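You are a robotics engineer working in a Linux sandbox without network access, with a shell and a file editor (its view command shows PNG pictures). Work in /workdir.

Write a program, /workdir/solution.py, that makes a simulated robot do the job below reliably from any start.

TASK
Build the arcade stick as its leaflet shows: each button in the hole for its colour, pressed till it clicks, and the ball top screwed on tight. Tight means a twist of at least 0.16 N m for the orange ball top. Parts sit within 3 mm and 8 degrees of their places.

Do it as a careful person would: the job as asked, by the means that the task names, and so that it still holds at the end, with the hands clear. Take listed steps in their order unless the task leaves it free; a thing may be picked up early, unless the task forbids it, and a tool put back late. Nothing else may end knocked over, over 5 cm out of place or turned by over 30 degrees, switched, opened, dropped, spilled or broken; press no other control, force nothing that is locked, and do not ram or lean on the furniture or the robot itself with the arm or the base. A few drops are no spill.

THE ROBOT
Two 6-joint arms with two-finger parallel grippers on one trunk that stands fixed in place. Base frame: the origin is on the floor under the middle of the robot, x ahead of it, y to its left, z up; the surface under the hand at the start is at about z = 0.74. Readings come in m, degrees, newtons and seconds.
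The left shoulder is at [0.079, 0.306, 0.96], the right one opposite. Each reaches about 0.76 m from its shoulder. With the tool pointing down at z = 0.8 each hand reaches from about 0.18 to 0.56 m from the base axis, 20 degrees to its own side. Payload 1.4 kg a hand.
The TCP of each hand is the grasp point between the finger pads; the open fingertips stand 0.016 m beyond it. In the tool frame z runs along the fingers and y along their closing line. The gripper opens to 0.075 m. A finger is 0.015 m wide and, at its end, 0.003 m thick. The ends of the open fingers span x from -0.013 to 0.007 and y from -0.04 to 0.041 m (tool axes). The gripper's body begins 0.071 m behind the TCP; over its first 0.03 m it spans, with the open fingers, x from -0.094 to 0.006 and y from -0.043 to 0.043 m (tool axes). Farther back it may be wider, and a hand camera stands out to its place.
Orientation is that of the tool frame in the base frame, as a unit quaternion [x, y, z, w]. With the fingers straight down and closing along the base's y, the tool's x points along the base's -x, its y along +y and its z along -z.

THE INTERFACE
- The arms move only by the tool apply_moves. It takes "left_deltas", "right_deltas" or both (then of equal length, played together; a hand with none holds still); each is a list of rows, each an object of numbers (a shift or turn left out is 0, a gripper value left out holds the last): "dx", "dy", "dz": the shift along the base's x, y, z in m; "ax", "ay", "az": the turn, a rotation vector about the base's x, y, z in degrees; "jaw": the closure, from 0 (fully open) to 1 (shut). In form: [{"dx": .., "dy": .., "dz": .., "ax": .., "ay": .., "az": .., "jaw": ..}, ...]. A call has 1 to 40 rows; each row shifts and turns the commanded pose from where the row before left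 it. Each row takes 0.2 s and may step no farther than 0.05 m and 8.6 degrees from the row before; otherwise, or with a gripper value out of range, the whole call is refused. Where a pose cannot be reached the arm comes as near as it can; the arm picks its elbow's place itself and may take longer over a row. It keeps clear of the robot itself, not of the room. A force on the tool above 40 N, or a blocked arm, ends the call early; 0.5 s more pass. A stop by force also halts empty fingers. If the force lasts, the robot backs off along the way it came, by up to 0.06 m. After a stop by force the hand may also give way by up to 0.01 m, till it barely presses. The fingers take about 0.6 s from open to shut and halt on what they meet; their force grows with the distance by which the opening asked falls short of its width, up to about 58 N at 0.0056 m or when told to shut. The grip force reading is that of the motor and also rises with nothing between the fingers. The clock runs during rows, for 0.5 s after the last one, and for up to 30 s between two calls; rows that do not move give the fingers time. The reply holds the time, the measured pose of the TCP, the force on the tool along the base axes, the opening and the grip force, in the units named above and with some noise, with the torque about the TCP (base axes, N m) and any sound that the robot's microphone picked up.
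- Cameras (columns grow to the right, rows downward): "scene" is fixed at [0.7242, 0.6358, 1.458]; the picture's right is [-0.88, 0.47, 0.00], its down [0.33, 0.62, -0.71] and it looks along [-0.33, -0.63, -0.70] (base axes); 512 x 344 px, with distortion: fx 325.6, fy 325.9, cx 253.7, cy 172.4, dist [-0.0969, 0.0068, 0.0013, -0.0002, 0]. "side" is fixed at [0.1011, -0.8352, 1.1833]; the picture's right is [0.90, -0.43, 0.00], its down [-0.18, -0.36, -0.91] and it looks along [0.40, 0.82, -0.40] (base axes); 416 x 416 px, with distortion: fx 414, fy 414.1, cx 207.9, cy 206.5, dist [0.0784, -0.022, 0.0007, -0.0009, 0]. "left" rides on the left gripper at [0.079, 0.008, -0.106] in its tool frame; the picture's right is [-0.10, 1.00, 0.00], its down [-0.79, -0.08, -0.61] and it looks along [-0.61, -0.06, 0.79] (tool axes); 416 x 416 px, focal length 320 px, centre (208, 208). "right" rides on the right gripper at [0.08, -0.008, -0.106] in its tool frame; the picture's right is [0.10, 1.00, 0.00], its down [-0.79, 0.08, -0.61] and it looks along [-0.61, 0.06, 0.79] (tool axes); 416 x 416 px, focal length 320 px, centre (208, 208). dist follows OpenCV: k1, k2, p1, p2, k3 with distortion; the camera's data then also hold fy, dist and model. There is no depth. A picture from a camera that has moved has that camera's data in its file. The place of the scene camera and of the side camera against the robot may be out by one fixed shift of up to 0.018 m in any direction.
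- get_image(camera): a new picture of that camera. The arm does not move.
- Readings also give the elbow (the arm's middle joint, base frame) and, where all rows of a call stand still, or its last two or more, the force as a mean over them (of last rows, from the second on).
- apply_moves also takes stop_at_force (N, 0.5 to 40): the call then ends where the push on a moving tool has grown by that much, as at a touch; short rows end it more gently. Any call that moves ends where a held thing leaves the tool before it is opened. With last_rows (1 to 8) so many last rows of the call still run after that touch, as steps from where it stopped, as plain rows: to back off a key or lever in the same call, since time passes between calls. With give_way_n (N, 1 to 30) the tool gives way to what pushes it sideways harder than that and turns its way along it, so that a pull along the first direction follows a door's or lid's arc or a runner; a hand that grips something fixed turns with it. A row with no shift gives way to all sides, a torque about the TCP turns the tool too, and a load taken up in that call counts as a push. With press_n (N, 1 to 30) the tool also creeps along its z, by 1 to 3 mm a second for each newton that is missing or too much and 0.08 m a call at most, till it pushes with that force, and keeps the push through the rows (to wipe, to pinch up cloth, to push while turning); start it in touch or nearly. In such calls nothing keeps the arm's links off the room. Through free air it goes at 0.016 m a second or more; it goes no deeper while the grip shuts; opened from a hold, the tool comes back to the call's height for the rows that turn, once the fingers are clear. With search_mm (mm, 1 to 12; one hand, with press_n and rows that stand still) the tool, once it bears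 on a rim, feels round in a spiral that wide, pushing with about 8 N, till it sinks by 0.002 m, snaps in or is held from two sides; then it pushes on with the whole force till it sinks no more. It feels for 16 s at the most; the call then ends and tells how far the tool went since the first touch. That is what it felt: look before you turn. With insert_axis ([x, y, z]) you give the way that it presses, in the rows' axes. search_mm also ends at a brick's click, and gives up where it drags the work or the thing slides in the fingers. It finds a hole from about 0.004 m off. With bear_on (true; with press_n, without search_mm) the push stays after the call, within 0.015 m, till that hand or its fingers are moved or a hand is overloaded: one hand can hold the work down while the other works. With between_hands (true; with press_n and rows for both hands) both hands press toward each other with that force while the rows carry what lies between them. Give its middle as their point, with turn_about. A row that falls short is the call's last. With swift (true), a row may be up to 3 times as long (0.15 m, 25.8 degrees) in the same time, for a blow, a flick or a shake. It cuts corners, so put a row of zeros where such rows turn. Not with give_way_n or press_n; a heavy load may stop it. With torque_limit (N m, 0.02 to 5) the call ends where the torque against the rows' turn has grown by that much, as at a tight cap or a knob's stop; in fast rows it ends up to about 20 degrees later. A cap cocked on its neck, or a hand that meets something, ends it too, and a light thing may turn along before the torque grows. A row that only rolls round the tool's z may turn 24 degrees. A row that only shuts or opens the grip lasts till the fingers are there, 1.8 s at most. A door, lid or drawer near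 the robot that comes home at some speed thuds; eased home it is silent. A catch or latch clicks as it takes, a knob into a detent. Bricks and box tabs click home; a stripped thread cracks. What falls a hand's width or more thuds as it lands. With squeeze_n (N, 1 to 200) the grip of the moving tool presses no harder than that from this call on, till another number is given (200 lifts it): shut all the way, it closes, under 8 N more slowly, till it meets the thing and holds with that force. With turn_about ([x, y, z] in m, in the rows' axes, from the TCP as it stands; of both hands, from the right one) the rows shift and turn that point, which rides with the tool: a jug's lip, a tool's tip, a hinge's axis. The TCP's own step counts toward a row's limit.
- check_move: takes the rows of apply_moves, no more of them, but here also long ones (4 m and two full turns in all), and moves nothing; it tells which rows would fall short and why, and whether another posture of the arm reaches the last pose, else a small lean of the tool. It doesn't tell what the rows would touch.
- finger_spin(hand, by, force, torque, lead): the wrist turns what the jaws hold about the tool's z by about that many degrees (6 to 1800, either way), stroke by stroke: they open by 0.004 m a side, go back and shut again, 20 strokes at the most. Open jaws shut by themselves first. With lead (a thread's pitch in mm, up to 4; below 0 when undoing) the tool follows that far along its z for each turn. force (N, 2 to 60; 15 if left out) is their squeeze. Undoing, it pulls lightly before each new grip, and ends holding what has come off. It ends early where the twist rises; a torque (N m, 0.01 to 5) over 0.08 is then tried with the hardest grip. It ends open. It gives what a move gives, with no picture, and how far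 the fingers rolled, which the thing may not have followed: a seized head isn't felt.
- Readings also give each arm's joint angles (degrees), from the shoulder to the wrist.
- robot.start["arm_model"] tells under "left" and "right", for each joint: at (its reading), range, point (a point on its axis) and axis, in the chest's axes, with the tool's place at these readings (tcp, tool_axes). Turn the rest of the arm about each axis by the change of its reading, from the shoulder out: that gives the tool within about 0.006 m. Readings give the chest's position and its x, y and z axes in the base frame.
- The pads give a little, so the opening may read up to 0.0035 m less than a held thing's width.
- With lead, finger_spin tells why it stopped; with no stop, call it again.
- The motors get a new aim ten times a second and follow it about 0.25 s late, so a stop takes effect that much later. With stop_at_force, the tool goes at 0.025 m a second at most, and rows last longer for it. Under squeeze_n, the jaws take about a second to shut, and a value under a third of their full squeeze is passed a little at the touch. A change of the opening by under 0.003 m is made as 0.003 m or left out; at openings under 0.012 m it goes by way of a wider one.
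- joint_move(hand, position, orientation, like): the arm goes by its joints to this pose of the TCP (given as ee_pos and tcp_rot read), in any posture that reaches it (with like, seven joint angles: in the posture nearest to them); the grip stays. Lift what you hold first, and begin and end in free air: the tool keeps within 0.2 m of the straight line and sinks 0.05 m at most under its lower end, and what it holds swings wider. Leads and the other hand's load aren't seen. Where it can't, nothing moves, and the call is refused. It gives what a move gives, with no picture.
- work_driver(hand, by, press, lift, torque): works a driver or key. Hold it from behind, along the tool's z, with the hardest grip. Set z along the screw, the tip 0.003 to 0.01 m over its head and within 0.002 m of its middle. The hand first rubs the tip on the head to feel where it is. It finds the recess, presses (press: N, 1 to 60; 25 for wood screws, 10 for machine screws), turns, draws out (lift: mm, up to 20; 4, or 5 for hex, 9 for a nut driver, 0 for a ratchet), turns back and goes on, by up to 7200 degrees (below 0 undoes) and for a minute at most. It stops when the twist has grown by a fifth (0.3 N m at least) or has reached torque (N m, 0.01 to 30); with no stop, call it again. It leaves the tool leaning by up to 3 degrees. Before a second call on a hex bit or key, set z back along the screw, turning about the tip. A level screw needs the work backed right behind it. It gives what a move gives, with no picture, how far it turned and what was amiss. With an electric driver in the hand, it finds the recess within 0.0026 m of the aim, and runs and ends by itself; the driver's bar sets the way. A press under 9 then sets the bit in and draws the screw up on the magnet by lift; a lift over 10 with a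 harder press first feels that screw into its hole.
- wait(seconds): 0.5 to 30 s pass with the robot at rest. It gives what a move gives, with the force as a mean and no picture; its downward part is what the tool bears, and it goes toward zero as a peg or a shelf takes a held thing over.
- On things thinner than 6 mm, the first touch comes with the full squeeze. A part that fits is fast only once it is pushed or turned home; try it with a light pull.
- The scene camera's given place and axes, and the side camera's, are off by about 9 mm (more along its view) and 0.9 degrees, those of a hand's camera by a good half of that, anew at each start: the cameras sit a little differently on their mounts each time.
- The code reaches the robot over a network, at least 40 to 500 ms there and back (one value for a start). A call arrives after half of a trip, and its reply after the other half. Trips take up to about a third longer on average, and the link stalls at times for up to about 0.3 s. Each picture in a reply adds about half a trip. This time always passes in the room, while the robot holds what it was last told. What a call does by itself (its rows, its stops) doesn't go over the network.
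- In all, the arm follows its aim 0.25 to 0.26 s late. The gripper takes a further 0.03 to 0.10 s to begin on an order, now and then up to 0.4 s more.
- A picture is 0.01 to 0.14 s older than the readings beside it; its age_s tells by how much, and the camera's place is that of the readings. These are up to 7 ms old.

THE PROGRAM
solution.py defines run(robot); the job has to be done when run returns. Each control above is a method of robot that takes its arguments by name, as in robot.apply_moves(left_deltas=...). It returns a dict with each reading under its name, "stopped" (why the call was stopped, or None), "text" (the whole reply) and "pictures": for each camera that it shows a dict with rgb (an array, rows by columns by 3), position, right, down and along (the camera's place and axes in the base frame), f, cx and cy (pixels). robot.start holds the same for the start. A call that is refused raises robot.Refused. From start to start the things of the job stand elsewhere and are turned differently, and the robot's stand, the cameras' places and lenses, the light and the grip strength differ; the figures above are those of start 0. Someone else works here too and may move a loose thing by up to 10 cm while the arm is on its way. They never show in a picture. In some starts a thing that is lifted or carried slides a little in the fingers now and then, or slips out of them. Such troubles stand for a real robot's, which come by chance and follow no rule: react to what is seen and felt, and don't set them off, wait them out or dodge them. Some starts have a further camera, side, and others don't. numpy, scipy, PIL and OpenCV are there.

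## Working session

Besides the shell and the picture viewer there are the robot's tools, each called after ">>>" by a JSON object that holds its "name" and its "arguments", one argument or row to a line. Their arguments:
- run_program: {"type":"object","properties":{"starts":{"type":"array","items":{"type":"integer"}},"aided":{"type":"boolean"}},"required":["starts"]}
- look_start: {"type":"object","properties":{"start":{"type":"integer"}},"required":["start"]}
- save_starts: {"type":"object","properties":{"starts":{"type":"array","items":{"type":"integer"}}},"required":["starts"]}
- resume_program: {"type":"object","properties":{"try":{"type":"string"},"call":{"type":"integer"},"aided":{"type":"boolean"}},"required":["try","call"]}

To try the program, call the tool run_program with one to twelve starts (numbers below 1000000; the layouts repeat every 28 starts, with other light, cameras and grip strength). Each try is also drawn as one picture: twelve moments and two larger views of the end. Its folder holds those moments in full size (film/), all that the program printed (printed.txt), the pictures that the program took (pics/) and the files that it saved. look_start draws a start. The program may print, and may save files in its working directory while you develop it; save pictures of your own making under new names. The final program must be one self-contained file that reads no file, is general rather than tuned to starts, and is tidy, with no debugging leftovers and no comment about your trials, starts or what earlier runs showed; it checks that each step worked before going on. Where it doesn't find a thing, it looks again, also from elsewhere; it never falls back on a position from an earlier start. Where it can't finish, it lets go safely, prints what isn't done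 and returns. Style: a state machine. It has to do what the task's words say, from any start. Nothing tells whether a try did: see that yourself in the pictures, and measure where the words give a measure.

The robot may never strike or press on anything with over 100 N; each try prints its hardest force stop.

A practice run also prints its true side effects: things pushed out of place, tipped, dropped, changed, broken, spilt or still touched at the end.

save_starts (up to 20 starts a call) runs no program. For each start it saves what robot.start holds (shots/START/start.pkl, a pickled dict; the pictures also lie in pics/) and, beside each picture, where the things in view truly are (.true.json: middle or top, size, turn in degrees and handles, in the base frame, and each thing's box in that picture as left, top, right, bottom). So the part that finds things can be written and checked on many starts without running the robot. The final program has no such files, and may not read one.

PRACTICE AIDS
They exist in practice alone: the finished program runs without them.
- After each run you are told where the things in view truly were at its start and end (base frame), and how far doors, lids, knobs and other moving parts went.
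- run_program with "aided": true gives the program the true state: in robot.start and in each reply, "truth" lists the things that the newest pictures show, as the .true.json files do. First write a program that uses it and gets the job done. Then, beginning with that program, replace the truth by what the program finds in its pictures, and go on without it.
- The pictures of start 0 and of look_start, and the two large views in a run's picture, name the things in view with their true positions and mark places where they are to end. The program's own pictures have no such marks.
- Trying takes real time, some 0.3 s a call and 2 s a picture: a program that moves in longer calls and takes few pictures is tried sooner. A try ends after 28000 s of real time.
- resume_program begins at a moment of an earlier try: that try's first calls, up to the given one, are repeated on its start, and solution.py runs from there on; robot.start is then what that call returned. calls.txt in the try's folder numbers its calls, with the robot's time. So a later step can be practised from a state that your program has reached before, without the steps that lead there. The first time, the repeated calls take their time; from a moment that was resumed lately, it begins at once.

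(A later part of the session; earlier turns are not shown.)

```bash
cd /workdir && ls && wc -l src/m*.py
```

```text
W.pkl
col.pkl
dev.py
e10.py
e11.py
e12.py
e13.py
e14.py
e6.py
e7.py
e8.py
e9.py
ed.py
g1.py
g2.py
g3.py
g4.py
gb.sh
lab.py
lb.sh
lg.py
lint.py
old
p1.py
p2.py
p3.py
p4.py
p5.py
pics
rows.pkl
runs
shots
solution.py
src
start0
sv.py
t1.py
t10.py
t11.py
t12.py
t13.py
t14.py
t15.py
t16.py
t17.py
t18.py
t19.py
t20.py
t21.py
t22.py
t23.py
t24.py
t25.py
t26.py
t27.py
t28.py
t29.py
t30.py
t31.py
t32.py
t33.py
t34.py
t35.py
t36.py
t37.py
t38.py
t39.py
t40.py
t41.py
t42.py
t43.py
t44.py
t45.py
t46.py
t47.py
t48.py
t49.py
t5.py
t50.py
t51.py
t52.py
t53.py
t54.py
t55.py
t56.py
t57.py
t58.py
t59.py
t6.py
t60.py
t61.py
t62.py
t63.py
t64.py
t65.py
t66.py
t67.py
t68.py
t69.py
t7.py
t70.pkl
t70.py
t70b.py
t70c.py
t71.pkl
t71.py
t72.pkl
t72.py
t72b.py
t73.pkl
t73.py
t74.py
t75.py
t76.py
t77.py
t78.py
t79.py
t8.py
t80.py
t81.pkl
t81.py
t9.py
tidy1.py
tools.py
tr.py
tt.py
v
wrap.py
   187 src/m0_head.py
   297 src/m1_arm.py
   338 src/m2_see.py
   268 src/m2b_parts.py
    75 src/m2c_search.py
   305 src/m3_plan.py
    95 src/m4_bench.py
   421 src/m4b_find.py
   347 src/m5_hand.py
   376 src/m6_builder.py
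  2709 total
```

```bash
cd /workdir && cat src/m0_head.py src/m1_arm.py
```

```text
"""Builds the arcade stick as its leaflet shows.

The program is a state machine (see Builder). It finds the case, calibrates the arms against
the rings printed on it, surveys the table for the parts, and then fits them in the leaflet's
order. Every part is measured before it is taken, in the hand, and once more where it sits.
Lengths are in metres and angles in radians, unless a name or a factor says otherwise.
"""
import copy
import itertools
from collections import Counter
from dataclasses import dataclass
from functools import cached_property

import cv2
import numpy as np
from scipy import ndimage
from scipy.spatial.transform import Rotation

MM = 1e-3
DEG = np.pi / 180
UP = np.array([0.0, 0.0, 1.0])
SIDES = ('left', 'right')

# The case, in its own frame: origin in the middle of its top, x toward the buttons and
# y toward the stripes.
TABLE = 0.74
CASE_HALF = np.array([150, 100]) * MM
CASE_HEIGHT = 56 * MM
STICK = np.array([-95, 15]) * MM
SMALL_HOLES = np.array([(-125, 77), (-60, 77)]) * MM
BIG_HOLES = np.array([(-5, 22), (36, 34), (77, 34), (118, 26),
                      (-5, -20), (36, -8), (77, -8), (118, -16)]) * MM
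PEGS = np.array([(-80, -74), (80, -74)]) * MM
RINGS = ([(c, 15.55 * MM) for c in SMALL_HOLES] + [(c, 18.55 * MM) for c in BIG_HOLES]
         + [(STICK, 33.65 * MM)])
RING_MIDDLES = np.array([(*middle, 0) for middle, _ in RINGS])
STRIPES = np.array([(-30, 141, 90.3, 5), (-20, 141, 81, 3.5)]) * MM   # x from, x to, y, width


# ---------------------------------------------------------------------------------------------
# Rigid transforms, as (stacks of) 4 x 4 matrices

def rigid(rotation, position):
    rotation, position = np.asarray(rotation, float), np.asarray(position, float)
    pose = np.zeros(np.broadcast_shapes(rotation.shape[:-2], position.shape[:-1]) + (4, 4))
    pose[..., :3, :3], pose[..., :3, 3], pose[..., 3, 3] = rotation, position, 1
    return pose


def shift(x=0.0, y=0.0, z=0.0):
    return rigid(np.eye(3), np.stack(np.broadcast_arrays(x, y, z), -1))


def turn(axis, angle):
    """A turn about the axis 'x', 'y' or 'z'."""
    i, j = {'x': (1, 2), 'y': (2, 0), 'z': (0, 1)}[axis]
    pose = np.tile(np.eye(4), np.shape(angle) + (1, 1))
    pose[..., i, i] = pose[..., j, j] = np.cos(angle)
    pose[..., j, i], pose[..., i, j] = np.sin(angle), -np.sin(angle)
    return pose


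def invert(pose):
    back = np.swapaxes(pose[..., :3, :3], -1, -2)
    return rigid(back, -(back @ pose[..., :3, 3:])[..., 0])


def carry(pose, points):
    """Points (n x 3) taken along by a pose, or by each of a stack of poses."""
    return points @ np.swapaxes(pose[..., :3, :3], -1, -2) + pose[..., None, :3, 3]


def displaced(pose, step):
    """The pose, shifted by step[:3] and turned about its own origin by step[3:] (base axes)."""
    step = np.asarray(step, float)
    spin = Rotation.from_rotvec(step[..., 3:].reshape(-1, 3)).as_matrix()
    spin = spin.reshape(step.shape[:-1] + (3, 3))
    return rigid(spin @ pose[..., :3, :3], pose[..., :3, 3] + step[..., :3])


def step_between(start, end):
    """The step for which displaced(start, step) is end."""
    spin = end[..., :3, :3] @ np.swapaxes(start[..., :3, :3], -1, -2)
    angles = Rotation.from_matrix(spin.reshape(-1, 3, 3)).as_rotvec()
    return np.concatenate([end[..., :3, 3] - start[..., :3, 3],
                           angles.reshape(spin.shape[:-1])], -1)


def length(vectors):
    return np.linalg.norm(vectors, axis=-1)


def unit(vectors):
    return vectors / (length(vectors)[..., None] + 1e-12)


def is_near(first, second, distance, angle):
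    return length(step_between(first, second) / np.repeat([distance, angle], 3)) < 1


def tilt_of(pose):
    """The angle between a pose's z and the vertical."""
    return np.arccos(np.clip(pose[..., 2, 2], -1, 1))


def bearing(vector):
    return np.arctan2(vector[..., 1], vector[..., 0])


def cross_matrix(v):
    return np.array([[0, -v[2], v[1]], [v[2], 0, -v[0]], [-v[1], v[0], 0]])


def transfer(source, target):
    """Maps a step about the point source to the same motion as a step about the point target."""
    matrix = np.eye(6)
    matrix[:3, 3:] = -cross_matrix(np.asarray(target) - source)
    return matrix


def columns(*spreads):
    """Steps (as columns) along and about the base's axes, one for each spread that is not zero."""
    return np.diag(spreads)[:, np.nonzero(spreads)[0]]


@dataclass
class Guess:
    """A pose, with the steps (as columns; one standard deviation each) by which it may be off."""
    pose: np.ndarray
    doubt: np.ndarray

    def carried(self, pose):
        return Guess(pose @ self.pose, np.kron(np.eye(2), pose[:3, :3]) @ self.doubt)

    def widened(self, *doubts):
        vectors, values, _ = np.linalg.svd(np.hstack((self.doubt,) + doubts), full_matrices=False)
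        return Guess(self.pose, (vectors * values)[:, values > 1e-7])


FINGERS_DOWN = turn('y', np.pi)


def tool_pose(position, heading, pitch):
    """The tool, with its fingers leaning by pitch from straight down toward the heading."""
    return rigid(np.eye(3), position) @ turn('z', heading) @ turn('y', -pitch) @ FINGERS_DOWN


@dataclass
class Solid:
    """A box (three half sizes) or a drum along z (radius, half height) round its pose's origin."""
    pose: np.ndarray
    half: tuple

    def distance(self, points):
        local = abs((points - self.pose[:3, 3]) @ self.pose[:3, :3])
        if len(self.half) == 2:
            local = np.stack([np.hypot(local[..., 0], local[..., 1]), local[..., 2]], -1)
        beyond = local - self.half
        return length(np.maximum(beyond, 0)) + np.minimum(beyond.max(-1), 0)

    def corners(self):
        if len(self.half) == 3:
            return carry(self.pose, box_corners(np.negative(self.half), self.half))
        radius, height = self.half
        return carry(self.pose, np.vstack([circle(radius, z, 16) for z in (-height, height)]))

    @cached_property
    def bounds(self):
        return np.array([self.corners().min(0), self.corners().max(0)])


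def box_corners(low, high):
    return np.array(list(itertools.product(*zip(low, high))), float)


def circle(radius, height, count):
    angle = np.linspace(0, 2 * np.pi, count, endpoint=False)
    return np.c_[radius * np.cos(angle), radius * np.sin(angle), np.full(count, height)]


def drum(pose, radius, low, high):
    return Solid(pose @ shift(z=(low + high) / 2), (radius, (high - low) / 2))


def block(pose, low, high):
    low, high = np.array(low), np.array(high)
    return Solid(pose @ shift(*(low + high) / 2), tuple((high - low) / 2))


# ---------------------------------------------------------------------------------------------
# The arms: kinematics, calibration and motion

LEAST_BEND = 14 * DEG      # with a straighter elbow, the arm does not come to rest


class Chain:
    """The nominal kinematics of an arm. Points in the arm's plane are complex: reach + i height."""

    def __init__(self, start, side):
        model = start['arm_model'][side]
        joints = [0, 1, 3, 4, 5, 6]
        chest = rigid(np.transpose(start['chest axes']), start['chest position'])
        points = carry(chest, np.array(model['point'])[joints])
        sense = np.array([-np.sign(model['axis'][0][2]), 1, 1, 1, 1, 1])
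        at = np.array(model['at'])[joints] * sense * DEG
        axis = chest[:3, :3] @ model['axis'][5]
        wrist = points[4] + axis * ((points[5] - points[4]) @ axis)
        self.limits = np.sort(np.array(model['range'])[joints].T * sense * DEG, axis=0)
        self.base = points[0] * [1, 1, 0]
        flat = carry(turn('z', at[0]), np.vstack([points[1:4], wrist]) - self.base) @ [1, 0, 1j]
        self.shoulder = flat[0]
        self.links = np.diff(flat) * np.exp(1j * np.cumsum(at[1:4]))
        self.straight = np.angle(self.links[1] / self.links[0])    # the elbow's angle at full reach
        self.first_pose = chest @ rigid(np.transpose(model['tool_axes']), model['tcp'])
        self.hand = -carry(invert(self.first_pose), wrist[None])[0]

    def flat_joints(self, q):
        """The elbow, the forearm's end and the wrist's middle in the arm's plane."""
        return self.shoulder + np.cumsum(self.links * np.exp(-1j * np.cumsum(q[..., 1:4], -1)), -1)

    def joint_places(self, q):
        flat, heading = self.flat_joints(q), -q[..., :1]
        return self.base + np.stack([flat.real * np.cos(heading), flat.real * np.sin(heading),
                                     flat.imag], -1)

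    def forward(self, q):
        return (rigid(np.eye(3), self.joint_places(q)[..., 2, :]) @ turn('z', -q[..., 0])
                @ turn('y', q[..., 1:4].sum(-1) - np.pi) @ turn('x', q[..., 4] - np.pi / 2)
                @ turn('z', q[..., 5]) @ FINGERS_DOWN @ shift(*self.hand))

    def inverse(self, pose, least_bend=0.0):
        """The joint angles for a pose; out of reach, those with the elbow at its least bend."""
        wrist = pose[..., :3, 3] - pose[..., :3, :3] @ self.hand - self.base
        q1 = -np.arctan2(wrist[..., 1], wrist[..., 0])
        m = turn('z', q1) @ pose @ FINGERS_DOWN
        total = np.arctan2(m[..., 0, 2], m[..., 2, 2]) + np.pi
        q5 = np.pi / 2 - np.arcsin(np.clip(m[..., 1, 2], -1, 1))
        q6 = np.arctan2(m[..., 1, 0], m[..., 1, 1])
        upper, fore, last = self.links
        span = length(wrist[..., :2]) + 1j * wrist[..., 2] - last * np.exp(-1j * total)
        span = span - self.shoulder
        bend = (abs(span) ** 2 - abs(upper) ** 2 - abs(fore) ** 2) / (2 * abs(upper * fore))
        q3 = self.straight + np.arccos(np.clip(bend, -1, np.cos(least_bend)))
        q2 = np.angle((upper + fore * np.exp(-1j * q3)) / span)
        return np.stack([q1, q2, q3, total - q2 - q3, q5, q6], -1)

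    def slack(self, q):
        """How far the joints are from their limits, and the elbow from being nearly straight."""
        to_limits = np.minimum(q - self.limits[0], self.limits[1] - q).min(-1)
        return np.minimum(to_limits, (q[..., 2] - self.straight - LEAST_BEND) / 2)

    def gravity(self, q):
        """Rough torques (N m) of the arm's weight on its joints 2 to 5."""
        elbow, forearm, wrist = np.moveaxis(self.flat_joints(q).real, -1, 0)
        lean, roll = q[..., 1:4].sum(-1), q[..., 4]
        hand = wrist + 0.069 * np.sin(lean) * np.sin(roll)
        joints = [self.shoulder.real, elbow, forearm]
        masses = [(1.0, (joints[0] + elbow) / 2), (0.9, (elbow + forearm) / 2),
                  (0.4, (forearm + wrist) / 2), (1.05, hand)]
        torques = [sum(m * (r - joints[k]) for m, r in masses[k:]) for k in range(3)]
        return 9.81 * np.stack(torques + [-1.05 * 0.069 * np.cos(lean) * np.cos(roll)], -1)


# What lies between an arm's readings and its true pose: a step of its base, offsets of its six
# joints, the give of joints 2 to 5 per N m, and a step of its camera on the tool.
BASE, OFFSETS, GIVE, MOUNT = slice(0, 6), slice(6, 12), slice(12, 16), slice(16, 22)
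ERROR_MEAN = np.r_[0, 0, 0, 0, -0.9 * DEG, 0, np.zeros(6),
                   np.array([0.05, 0.02, 0.33, 0.65]) * DEG, np.zeros(6)]
ERROR_SPREAD = np.r_[[4 * MM] * 3, np.array([0.25, 0.4, 0.4]) * DEG,
                     np.array([0.4, 0.5, 0.4, 3.3, 1.8, 3.0, 0.02, 0.04, 0.12, 0.15]) * DEG,
                     [5 * MM] * 3, [0.5 * DEG] * 3]
UNMODELLED = np.r_[[0.4 * MM] * 3, [0.07 * DEG] * 3]
BACKLASH = 0.1 * DEG
CAMERA_PLACES = {'left': (0.0795, 0.0078, -0.1063), 'right': (0.0795, -0.0078, -0.1063)}
STIFFNESS = np.array([80, 80, 80, 10, 10, 10])   # of the joints' servos, N m per radian


class Arm:
    """One arm. Poses are true ones unless they are called readings."""

    def __init__(self, link, side):
        self.link, self.side = link, side
        self.chain = Chain(link.state, side)
        camera = camera_pose(link.state['pictures'][side])
        on_tool = invert(self.chain.first_pose) @ camera
        self.given_mount = rigid(on_tool[:3, :3], CAMERA_PLACES[side])
        # The pictures give the camera's place with a small, fixed offset against the readings.
        self.picture_offset = (camera - self.chain.first_pose @ self.given_mount)[:3, 3]
        self.pivot = tool_pose(self.chain.base + [0.29, 0, 0.8], 0, 0)
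        self.errors, self.error_spread = ERROR_MEAN.copy(), np.diag(ERROR_SPREAD)
        self.sightings, self.finger_fit, self.calibrated = [], None, False
        self.command, self.in_step = self.reading, False
        self.shunned = []      # poses of the tool at which something has gone wrong

    # -- the error model

    def bent(self, q, errors):
        give = errors[..., GIVE] * self.chain.gravity(q)
        return q + errors[..., OFFSETS] + np.pad(give, [(0, 0)] * (give.ndim - 1) + [(1, 1)])

    def base_pose(self, errors):
        """The arm's base, which is set so that the tool is about right at the pivot."""
        there = self.chain.forward(self.bent(self.chain.inverse(self.pivot), errors))
        return (displaced(rigid(np.eye(3), self.pivot[:3, 3]), errors[..., BASE])
                @ rigid(np.eye(3), -there[..., :3, 3]))

    def true_pose(self, q, errors=None):
        errors = self.errors if errors is None else errors
        return self.base_pose(errors) @ self.chain.forward(self.bent(q, errors))

    def joints_for(self, pose):
        """The joint readings at which the tool truly has the pose."""
        wanted = self.chain.inverse(invert(self.base_pose(self.errors)) @ pose)
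        q = wanted - self.errors[OFFSETS]
        for _ in range(2):
            q = q + wanted - self.bent(q, self.errors)
        return q

    def slack(self, q):
        bend = self.bent(q, self.errors)[..., 2] - self.chain.straight
        return np.minimum(self.chain.slack(q), (bend - 10 * DEG) / 2)

    def mount(self, errors=None):
        return displaced(self.given_mount, (self.errors if errors is None else errors)[..., MOUNT])

    def camera(self, q, errors=None):
        return self.true_pose(q, errors) @ self.mount(errors)

    def play(self, q):
        """Steps of the camera (as columns) that the error model cannot foresee."""
        camera, tool = self.camera(q)[:3, 3], self.true_pose(q)[:3, 3]
        return np.c_[transfer(tool, camera) * UNMODELLED,
                     transfer(self.chain.base, camera)[:, 5] * BACKLASH]

    def doubt(self, q):
        """Steps of the camera (as columns) that span all that is unknown about its pose."""
        trials = self.camera(q, self.errors + 0.1 * self.error_spread.T)
        return np.c_[10 * step_between(self.camera(q), trials).T, self.play(q)]

    def calibrate(self, case, case_spread):
        """Fits the errors to the sightings of case and fingers; returns the case's pose."""
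        q = np.array([s.q for s in self.sightings])
        seen = case @ np.array([s.camera for s in self.sightings])
        weights = np.array([np.linalg.inv(np.linalg.cholesky(s.noise)) for s in self.sightings])
        spread = np.r_[ERROR_SPREAD, case_spread]
        mean = np.r_[ERROR_MEAN, np.zeros(6)]

        def misfits(x):
            x = x * spread + mean
            moved = displaced(case, x[:, None, 22:]) @ invert(case) @ seen
            steps = step_between(moved, self.camera(q, x[:, None, :22]))
            steps = (weights @ steps[..., None])[..., 0]
            if self.finger_fit is None:
                return steps
            mount, weight = self.finger_fit
            fingers = step_between(mount, self.mount(x[:, :22])) @ weight.T
            return np.concatenate([steps, fingers[:, None]], 1)

        x = np.zeros(len(mean))
        for tolerance in (1e4, 1e4, 100, 30, 30, 30):
            trials = misfits(x + 1e-3 * np.eye(len(x) + 1, len(x), -1))
            trust = 1 / np.sqrt(1 + (trials[0] ** 2).sum(-1, keepdims=True) / tolerance)
            slope = ((trials[1:] - trials[0]) * trust / 1e-3).reshape(len(x), -1)
            information = slope @ slope.T + np.eye(len(x))
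            x = x - np.linalg.solve(information, slope @ (trials[0] * trust).ravel() + x)
        self.errors = (x * spread + mean)[:22]
        self.error_spread = ERROR_SPREAD[:, None] * np.linalg.cholesky(
            np.linalg.inv(information)[:22, :22])
        self.misfits = length(trials[0])
        self.calibrated = (self.misfits < 4).sum() > max(5, 0.7 * len(self.misfits))
        return displaced(case, x[22:] * case_spread)

    # -- readings

    def read(self, name):
        return self.link.state[f'{self.side}_{name}']

    @property
    def reading(self):
        return rigid(Rotation.from_quat(self.read('tcp_rot')).as_matrix(), self.read('ee_pos'))

    @property
    def q(self):
        return self.chain.inverse(self.reading)

    @property
    def pose(self):
        return self.true_pose(self.q)

    @property
    def opening(self):
        return self.read('gripper_width')

    # -- motion

    def rows(self, steps, opening=None, **options):
        """Plays steps of the commanded pose; returns why they were stopped, if they were.

        The robot rounds each row, so what is lost in one is made up in the next.
        """
        rows, wanted, command = [], self.command, self.command
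        for step in steps:
            wanted = displaced(wanted, step)
            reachable = self.chain.forward(self.chain.inverse(wanted, LEAST_BEND))
            row = np.rint(step_between(command, reachable) / ROW_UNITS / ROW_GRAIN) * ROW_GRAIN
            command = displaced(command, row * ROW_UNITS)
            rows.append(dict(zip(('dx', 'dy', 'dz', 'ax', 'ay', 'az'), row.round(4).tolist())))
        if opening is not None:
            rows[0]['jaw'] = float(np.clip(1 - opening / FULL_OPENING, 0, 1))
        for first in range(0, len(rows), 40):
            reply = self.link.call('apply_moves', **{f'{self.side}_deltas': rows[first:first + 40]},
                                   **options)
            stopped = reply['stopped'] or 'out of reach' in reply['text'] and 'falls short'
            if stopped:
                self.command, self.in_step = self.reading, False
                return stopped
        self.command = command
        return None

    def get_in_step(self):
        """In free air, makes the robot's commanded pose and the one kept here the same again."""
        if not self.in_step:
            self.command = self.reading
            self.link.call('joint_move', hand=self.side, position=self.read('ee_pos'),
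                           orientation=self.read('tcp_rot'), like=self.read('joint angles'))
            self.in_step = True

    def follow(self, path, stride=40 * MM, swing=7 * DEG, **options):
        """Goes through the joint readings of the path."""
        steps, last = [], self.command
        for pose in self.chain.forward(np.atleast_2d(path)):
            step = step_between(last, pose)
            count = int(max(length(step[:3]) / stride, length(step[3:]) / swing)) + 1
            steps += [step / count] * count
            last = pose
        return self.rows(steps, **options)

    def go(self, pose, **options):
        """Commands a pose nearby; friction leaves the tool a little short of it."""
        return self.follow(self.joints_for(pose), **options)

    def descend(self, pose, up=UP, **options):
        """Goes on down slowly, first on to the line that leads up from the pose. The tool keeps
        its lag, so it ends at the pose."""
        step = step_between(self.reading, self.chain.forward(self.joints_for(pose)))
        count = max(int(abs(step[2]) / (2.5 * MM)), 1) + 1
        level = step - np.r_[up * step[2] / up[2], 0, 0, 0]
        early = min(count, int(max(length(level[:3]) / (2 * MM), length(level[3:]) / DEG)) + 1)
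        steps = [(step - level) / count + level * (k < early) / early for k in range(count)]
        return self.rows(steps, **options)

    def bear(self, poses, forces, **options):
        """Goes through poses at which the tool is held up, and pushes there with the forces."""
        q = self.joints_for(poses)
        nudged = self.chain.forward(q[:, None] + 1e-4 * np.eye(6))[..., :3, 3]
        levers = (nudged - self.chain.forward(q)[:, None, :3, 3]) / 1e-4
        torques = (levers @ np.asarray(forces)[..., None])[..., 0]
        return self.follow(q + torques / STIFFNESS, **options)

    def grip(self, opening, **options):
        """Works the fingers where the tool is, with no pull left in the joints."""
        lag = step_between(self.command, self.reading)
        count = int(max(length(lag[:3]) / (30 * MM), length(lag[3:]) / (7 * DEG))) + 1
        self.rows([lag / count] * count)
        return self.rows([np.zeros(6)], opening=opening, **options)


ROW_UNITS = np.array([1, 1, 1, DEG, DEG, DEG])
ROW_GRAIN = np.repeat([1e-4, 0.01], 3)
FULL_OPENING = 75 * MM


class Link:
    """The robot, with its newest readings and what its microphone has picked up."""

    def __init__(self, robot):
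        self.robot, self.state, self.sounds = robot, dict(robot.start), []

    def call(self, name, **arguments):
        reply = getattr(self.robot, name)(**arguments)
        self.state.update(reply)
        if reply.get('heard'):
            self.sounds.append(str(reply['heard']))
        return reply
```

```bash
cd /workdir && cat src/m3_plan.py src/m4_bench.py
```

```text
# ---------------------------------------------------------------------------------------------
# Keeping clear of things

def finger_surface():
    """Points on a finger (mm), each with the room that it needs."""
    points = []
    for z in (16, 10, 3, -5, -14, -24, -36, -48, -60):
        far = np.interp(z, (-60, -20, 10, 16), (-92, -43, -11, -7))
        thick = np.interp(z, (-50, -28, -16, 8, 16), (23, 14.5, 8.6, 3.8, 3))
        room = np.interp(z, (-50, 3), (5, 0))
        for t in np.linspace(0, 1, int((6.5 - far) / (7 + room * 2)) + 2):
            x = 6.5 + t * (far - 6.5)
            points.append((x, thick + t * (min(thick, 1.5 + thick / 2) - thick), z, room))
            if t in (0, 1):
                points.append((x, 0, z, room))
    return np.array(points)


FINGER_SURFACE = finger_surface()
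FINGER_ROOM = 12 * MM      # by which the fingers open wider than a part
BODY_BALLS = np.array([(x, y, -94, 33) for x in (-72, -44, -16) for y in (-28, 28)]
                      + [(-44, 0, -135, 55)] + [(x, 0, -125, 12) for x in (22, 44, 66)]) * MM
HOUSING = shift(z=-24 * MM)      # the camera's body is behind its lens


def hand_balls(arm, opening):
    """Balls (x, y, z, radius) in the tool's frame that cover the hand and its camera."""
    fingers = [np.c_[points, FINGER_SURFACE[:, 3] * MM]
               for points in finger_points(FINGER_SURFACE[:, :3], opening)]
    lens, housing = arm.given_mount[:3, 3], (arm.given_mount @ HOUSING)[:3, 3]
    return np.vstack(fingers + [BODY_BALLS, np.r_[lens, 6 * MM], np.r_[housing, 16 * MM]])


def link_balls(arm, q):
    """Balls along the forearm and the wrist, for a stack of joint readings."""
    elbow, forearm, wrist = np.moveaxis(arm.chain.joint_places(q), -2, 0)
    places = np.stack([elbow + t * (forearm - elbow) for t in np.linspace(0, 1, 5)] + [wrist], -2)
    return places, np.full(6, 55 * MM)


def clearance(arm, q, balls, solids, limit=20 * MM):
    """For each of a stack of joint readings, the least room between arm and things, up to limit."""
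    links, link_radii = link_balls(arm, q)
    points = np.concatenate([carry(arm.true_pose(q), balls[:, :3]), links], 1).reshape(-1, 3)
    radii = np.tile(np.r_[balls[:, 3], link_radii], len(q))
    room = np.minimum(points[:, 2] - radii - TABLE, limit)
    middles, spans = points.T.astype(np.float32, 'C'), np.float32(radii + limit)
    low, high = middles - spans, middles + spans
    lowest, highest = low.min(1, initial=np.inf), high.max(1, initial=-np.inf)
    for solid in solids:
        first, last = np.float32(solid.bounds)
        if (lowest < last).all() and (highest > first).all():
            near = np.flatnonzero(((low < last[:, None]) & (high > first[:, None])).all(0))
            room[near] = np.minimum(room[near], solid.distance(points[near]) - radii[near])
    return room.reshape(len(q), len(balls) + len(link_radii)).min(1)


def apart(first, last):
    """How far the hand moves, at the most, between joint readings."""
    return abs(last - first) @ [0.6, 0.6, 0.4, 0.25, 0.2, 0.12]


def between(first, last, spacing):
    """Joint readings from first (left out) to last, no farther apart than spacing."""
    return np.linspace(first, last, int(apart(first, last) / spacing) + 2)[1:]


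def detours(arm, q):
    """Joint readings by which a path may leave q: lifted, high up, then ever farther at random."""
    pose = arm.true_pose(q)
    outward = unit((pose[:3, 3] - arm.chain.base) * [1, 1, 0])
    lifts = np.array([(40, 0), (40, 40), (80, 20), (80, 80), (0, 60), (130, 130)]) * MM
    high = tool_pose(arm.chain.base + 0.3 * outward + UP, bearing(outward), 10 * DEG)
    steps = np.random.default_rng(0).normal(np.r_[0.7 * UP, 0, 0, 0], 1, (50, 6))
    steps *= np.repeat([60 * MM, 15 * DEG], 3) * np.linspace(0.3, 1.5, len(steps))[:, None]
    return arm.joints_for(np.array([*rigid(np.eye(3), lifts @ [UP, -outward]) @ pose, high,
                                    *displaced(pose, steps)]))


def find_path(arm, start, goal, balls, solids, margin):
    """Joint readings that lead from start to goal, clear of all things by the margin; or None."""
    ends = np.array([start, goal])
    spare = clearance(arm, ends, balls, solids) - 1.5 * MM

    def free(first, last):
        steps = between(first, last, 12 * MM)
        needed = (spare + apart(steps[:, None], ends) / 8).min(1, initial=margin)
        return (clearance(arm, steps, balls, solids) >= needed).all()

    def route_to(q, routes):
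        nearest = sorted(routes, key=lambda route: apart(route[-1], q))[:4]
        return next((route for route in nearest if free(route[-1], q)), None)

    def corners():
        trees = [[start]], [[goal]]
        for pair in zip(detours(arm, start), detours(arm, goal)):
            for k, q in enumerate(pair):
                if arm.slack(q) > DEG and (own := route_to(q, trees[k])):
                    trees[k].append(own + [q])
                    if other := route_to(q, trees[1 - k]):
                        return (own + [q] + other[::-1])[::1 - 2 * k]
        return None

    route = [start, goal] if free(start, goal) else corners()
    if route is None:
        return None
    path = []
    while len(route) > 1:
        skip = next((k for k in range(len(route) - 1, 1, -1) if free(route[0], route[k])), 1)
        path += list(between(route[0], route[skip], 2.5 * margin))
        route = route[skip:]


def vantages(arm, balls, solids, target, nearest, count, seed):
    """Tool poses, unlike each other, from which the camera sees the target from close by."""
    rng, n = np.random.default_rng(seed), 4000
    headings = bearing(target - arm.chain.base) + rng.uniform(-80, 80, n) * DEG
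    tools = (tool_pose(np.zeros(3), headings, rng.uniform(-35, 40, n) * DEG)
             @ turn('x', rng.uniform(-15, 15, n) * DEG))
    cameras, distances = tools @ arm.mount(), nearest + rng.uniform(0, 0.6, n) ** 2
    aims = unit(cameras[:, :3, 2] - 0.3 * cameras[:, :3, 1])
    tools[:, :3, 3] = (target + rng.normal(size=(n, 3)) * [1, 1, 0] * distances[:, None] / 10
                       - aims * distances[:, None] - cameras[:, :3, 3])
    q = arm.joints_for(tools)
    good = np.flatnonzero((arm.slack(q) > 4 * DEG) & (aims[:, 2] < -0.4))
    nearest_first, good = good[np.argsort(distances[good])], []
    for batch in filter(len, np.array_split(nearest_first, len(nearest_first) // 400 + 1)):
        batch = batch[clearance(arm, q[batch], balls, solids, 40 * MM) > 35 * MM]
        rays = target - aims[batch, None] * np.linspace(35 * MM, distances[batch], 10).T[..., None]
        good += list(batch[np.min([solid.distance(rays) for solid in solids], (0, 2)) > 0])
        if len(good) > 120:
            break
    if not good:
        return []
    q = q[good] * [3, 2, 2, 1, 1.5, 0.7]
    chosen = [length(q - q.mean(0)).argmin()]
    while len(chosen) < min(count, len(q)):
        chosen.append(length(q[:, None] - q[chosen]).min(1).argmax())
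    return list(tools[good][chosen])


# ---------------------------------------------------------------------------------------------
# Choosing how to move a part

HOVER = 50 * MM
TRANSFER_COST = 5.0
HEADING_STEP = 4 * DEG


def on_table(pose):
    return pose[..., 2, 3] < TABLE + CASE_HEIGHT - 12 * MM


def on_rails(washer):
    return abs(washer[2, 3] - TABLE - RAILS_HEIGHT) < 6 * MM and tilt_of(washer) < 5 * DEG


def way_up(tool):
    """The direction in which the hand comes to a part and leaves: over the case, straight up."""
    return unit(UP - tool[..., :3, 2] * on_table(tool)[..., None])


def posture_costs(arm, tools, opening, solids, care=0.0):
    """What speaks against each of a stack of tool poses; care is the extra weight of their lean."""
    costs = np.full(len(tools), np.inf)
    index = np.flatnonzero(tilt_of(tools) > np.pi - 64 * DEG)
    if len(index):
        index = index[arm.slack(arm.joints_for(tools[index])) > DEG]
    if not len(index):
        return costs
    rises = way_up(tools[index]) * np.array([0, 0.4, 1])[:, None, None] * HOVER
    q = arm.joints_for(rigid(np.eye(3), rises) @ tools[index])
    slack = arm.slack(q).min(0)
    room = clearance(arm, q.reshape(-1, 6), hand_balls(arm, opening), solids, 12 * MM)
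    room = room.reshape(3, -1).min(0)
    lean = np.pi - tilt_of(tools[index])
    costs[index] = (9 * np.maximum(1 - slack / (9 * DEG), 0) ** 4 + 8 * (1 - room / (12 * MM)) ** 2
                    + (lean / (40 * DEG)) ** 2 + care * (lean / (30 * DEG)) ** 2
                    + ((q[0, :, 4] - np.pi / 2) / (45 * DEG)) ** 2 + (q[0, :, 5] / (100 * DEG)) ** 2
                    + np.where((room < -0.5 * MM) | (slack < 0), np.inf, 0))
    for pose in arm.shunned:
        costs += 6 * is_near(pose, tools, 30 * MM, 20 * DEG)
    return costs


def holding_costs(arm, shape, pose, solids, care=0.0):
    """For each grasp, what speaks against holding a part so at this pose, and the tool's pose."""
    racked = shape is WASHER and on_rails(pose)
    if isinstance(shape, Turned) and not racked:
        favoured = UP if np.sin(tilt_of(pose)) > 0.14 else pose[:3, 3] - arm.chain.base
        pose = pose @ turn('z', bearing(favoured @ pose[:3, :3]))
    slants = shape.slants if on_table(pose) else np.zeros(1)
    slanted = shift(*shape.middle) @ turn('x', slants) @ shift(*-shape.middle)
    tools = ((pose @ shape.likes)[:, None] @ slanted).reshape(-1, 1, 4, 4) @ shape.grasps
    costs = posture_costs(arm, tools.reshape(-1, 4, 4), shape.width + FINGER_ROOM, solids, care)
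    costs = costs.reshape(tools.shape[:2])
    costs += np.tile(abs(slants) / (2 * DEG), len(shape.likes))[:, None]
    if racked:         # the pads must not pinch the rails' corners along with the washer
        corner = abs(tools[..., :2, 1] @ pose[:2, :2]) @ RAILS_HALF
        costs += np.maximum(corner - 16 * MM, 0) / (0.2 * MM)
    best = costs.argmin(0), np.arange(len(shape.grasps))
    return costs[best], tools[best]


def grasp_costs(arm, shape):
    """What speaks against each grasp, wherever the part is."""
    balls = hand_balls(arm, shape.width + FINGER_ROOM)
    room = [solid.distance(carry(shape.grasps, balls[:, :3])) - balls[:, 3]
            for solid in shape.solids(np.eye(4))]
    return np.where(np.min(room, (0, 2)) > 0, shape.grasp_costs, np.inf)


@dataclass
class Transfer:
    """One arm takes a part with the tool at a pose, and brings it to a spot or else to its seat."""
    cost: float
    arm: Arm
    take: np.ndarray
    spot: np.ndarray


def plan_transfer(arms, step, pose, seat, find_spots, solids, direct=True):
    """The first transfer on the cheapest way from where a part is to its seat.

    The way may lead over spots: poses at which the part is set down and taken anew. Unless
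    direct is true, it has to lead over one at which the part stands upright.
    """
    shape = step.shape

    def options(pose, care=0.0):
        costs, tools = zip(*(holding_costs(arm, shape, pose, solids, care) for arm in arms))
        return np.concatenate(costs), np.concatenate(tools)

    taking, takes = options(pose)
    grasping = np.concatenate([grasp_costs(arm, shape) for arm in arms])
    seating = options(seat, step.care)[0] + grasping
    onward, goals = seating + (0 if direct else np.inf), np.full(len(seating), -1)
    least_by_spot = taking.min() + seating.min() + TRANSFER_COST + 1
    spots = find_spots() if (taking + onward).min() > least_by_spot else []
    if spots:
        resting = np.array([options(spot)[0] for spot in spots])
        trusted = np.array([[direct or tilt_of(spot) < DEG] for spot in spots])
        for _ in range(3):
            remaining = (resting + np.where(trusted, np.minimum(seating, onward), onward)).min(1)
            by_spot = resting + grasping + TRANSFER_COST + remaining[:, None]
            better = by_spot.min(0) < onward
            onward[better], goals[better] = by_spot.min(0)[better], by_spot.argmin(0)[better]
    k = (taking + onward).argmin()
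    return Transfer(taking[k] + onward[k], arms[k // len(shape.grasps)], takes[k],
                    spots[goals[k]] if goals[k] >= 0 else None)


def plan_delivery(arm, part, goals, solids, care=0.0):
    """The best pose of the tool at which the part that it holds is at one of the goals; or None."""
    likes = part.shape.likes
    if isinstance(part.shape, Turned):
        likes = (likes[:, None] @ turn('z', np.arange(5) * 3 * DEG)).reshape(-1, 4, 4)
    tools = (np.reshape(goals, (-1, 1, 4, 4)) @ likes @ invert(part.guess.pose)).reshape(-1, 4, 4)
    costs = posture_costs(arm, tools, part.shape.width + FINGER_ROOM, solids, care)
    return tools[costs.argmin()] if np.isfinite(costs).any() else None


def tools_about(arm, point, beyond, pitches):
    """Tool poses (pitches x headings, clockwise) that have a point so far beyond their TCP."""
    headings = bearing(point - arm.chain.base) + np.arange(27, -28, -1) * HEADING_STEP
    return tool_pose(point, headings, np.array(pitches)[:, None] * DEG) @ shift(z=-beyond)


def plan_touch(arms, point, beyond, opening, solids):
    """The arm and the tool's pose, as upright as may be, with which to get at a point; or None.

    The first of the arms is preferred.
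    """
    plans = []
    for arm in arms:
        tools = tools_about(arm, point, beyond, range(-30, 61, 5))[:, ::3].reshape(-1, 4, 4)
        costs = posture_costs(arm, tools, opening, solids, care=2) + 2 * (arm is not arms[0])
        plans += [(costs.min(), arm, tools[costs.argmin()])] * bool(np.isfinite(costs).any())
    return min(plans, key=lambda plan: plan[0])[1:] if plans else None


def plan_stroke(arms, centre, opening, solids):
    """The arm and the tool's poses for the best clockwise stroke round a ball; or None."""
    plans = []
    for arm in arms:
        for tools in tools_about(arm, centre, 7 * MM, range(-12, 50, 6)):
            costs = posture_costs(arm, tools, opening, solids)
            runs, _ = ndimage.label(costs < 5.5)
            longest = runs == np.bincount(runs, runs > 0).argmax()
            if runs.any() and longest.sum() > 8:
                merit = min(longest.sum(), 40) / (2 + costs[longest].mean())
                plans.append((merit, arm, tools[longest][-40:]))
    return max(plans, key=lambda plan: plan[0])[1:] if plans else None


def dragged(case, way):
    """About where the case ends when it is slid over the table by its shaft."""
    for _ in range(8):
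        lever = case[:3, :2] @ STICK
        spin = np.cross(lever, way / 8) / (0.125 ** 2 + lever @ lever)
        case = displaced(case, np.r_[way / 8 - np.cross(spin, lever), spin])
    return case


# ---------------------------------------------------------------------------------------------
# The job, and what is known about the things on the table

@dataclass
class Step:
    """A step of the leaflet. Heights are those of the part's foot above the case's top."""
    name: str
    shape: Shape
    place: np.ndarray
    home: float
    rims: tuple            # the heights at which the part has to slip into or over something
    release: float         # the height at which it is let go
    care: float            # how much a leaning tool is to be avoided
    leeway: float = 0.0    # how far it stays short of home till it is pressed or screwed

    def seat(self, case, height=None):
        return case @ shift(*self.place, self.home if height is None else height)


def button_step(colour, shape, place):
    return Step(f'{colour} button', shape, place, -21 * MM, (0.0,), -10 * MM, 1.0, MM)


SHAFT_TIP, SHAFT_SHOULDER = 42 * MM, 32 * MM
STEPS = (
    [button_step(*step) for step in zip(('white', 'purple'), [SMALL_BUTTON] * 2, SMALL_HOLES)]
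    + [button_step(colour, BIG_BUTTON, place) for colour, place in zip(
        ('red', 'yellow', 'green', 'blue', 'green', 'blue', 'red', 'yellow'), BIG_HOLES)]
    + [Step('shaft cover', COVER, STICK, 0.0, (SHAFT_TIP, SHAFT_SHOULDER), 12 * MM, 4.0),
       Step('dust washer', WASHER, STICK, 0.0, (COVER.height,), 12 * MM, 4.0),
       Step('ball top', BALL, STICK, SHAFT_SHOULDER, (SHAFT_TIP,), 36 * MM, 4.0, 5 * MM),
       Step('palm rest', REST, PEGS.mean(0), 0.0, (6 * MM,), 0.0, 2.0)])
SHAPES = {step.name: step.shape for step in STEPS}


@dataclass(eq=False)
class Part:
    name: str
    shape: Shape
    guess: Guess
    studied: bool = False      # whether it has been looked at from close by where it lies

    @property
    def place(self):
        return carry(self.guess.pose, self.shape.middle[None])[0]


ARM_BASES = np.array([(0.06, 0.3), (0.06, -0.3)])
PLATFORM = block(np.eye(4), (-0.11, -0.43, 0.80), (0.168, 0.43, 0.877))
ROBOT_BODY = ([PLATFORM, drum(shift(-0.08), 0.05, 0.87, 1.6)]
              + [drum(shift(*base), 0.068, 0.87, 1.0) for base in ARM_BASES])


class Bench:
    """The case, the parts fitted to it, the loose parts and whatever else is in the way."""

    def __init__(self):
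        self.case, self.fitted, self.loose = None, [], []
        self.terrain = self.rack = None       # the rack is the washer's pose on its rails

    @property
    def steps(self):
        """The steps that are still to do."""
        return STEPS[len(self.fitted):]

    def missing(self):
        """The names of the parts that are needed and whose places are not known."""
        needed = Counter(step.name for step in self.steps)
        return list((needed - Counter(part.name for part in self.loose)).elements())

    def with_case(self, case):
        other = copy.copy(self)
        other.case = case
        return other

    def on_case(self):
        """Solids of what stands on the case."""
        solids = [drum(self.case @ shift(*STICK), 4.5 * MM, 0, SHAFT_TIP)]
        solids += [drum(self.case @ shift(*peg), 4 * MM, 0, 8 * MM) for peg in PEGS]
        return solids + [solid for step in self.fitted
                         for solid in step.shape.solids(step.seat(self.case))]

    def case_solid(self):
        return block(self.case, np.r_[-CASE_HALF, -CASE_HEIGHT], np.r_[CASE_HALF, 0])

    def things(self, without=None):
        """Solids of the things of the job."""
        solids = [solid for part in self.loose if part is not without
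                  for solid in part.shape.solids(part.guess.pose)]
        return solids if self.case is None else solids + [self.case_solid()] + self.on_case()

    def solids(self, without=None):
        return self.things(without) + ROBOT_BODY + [self.terrain] * (self.terrain is not None)
```

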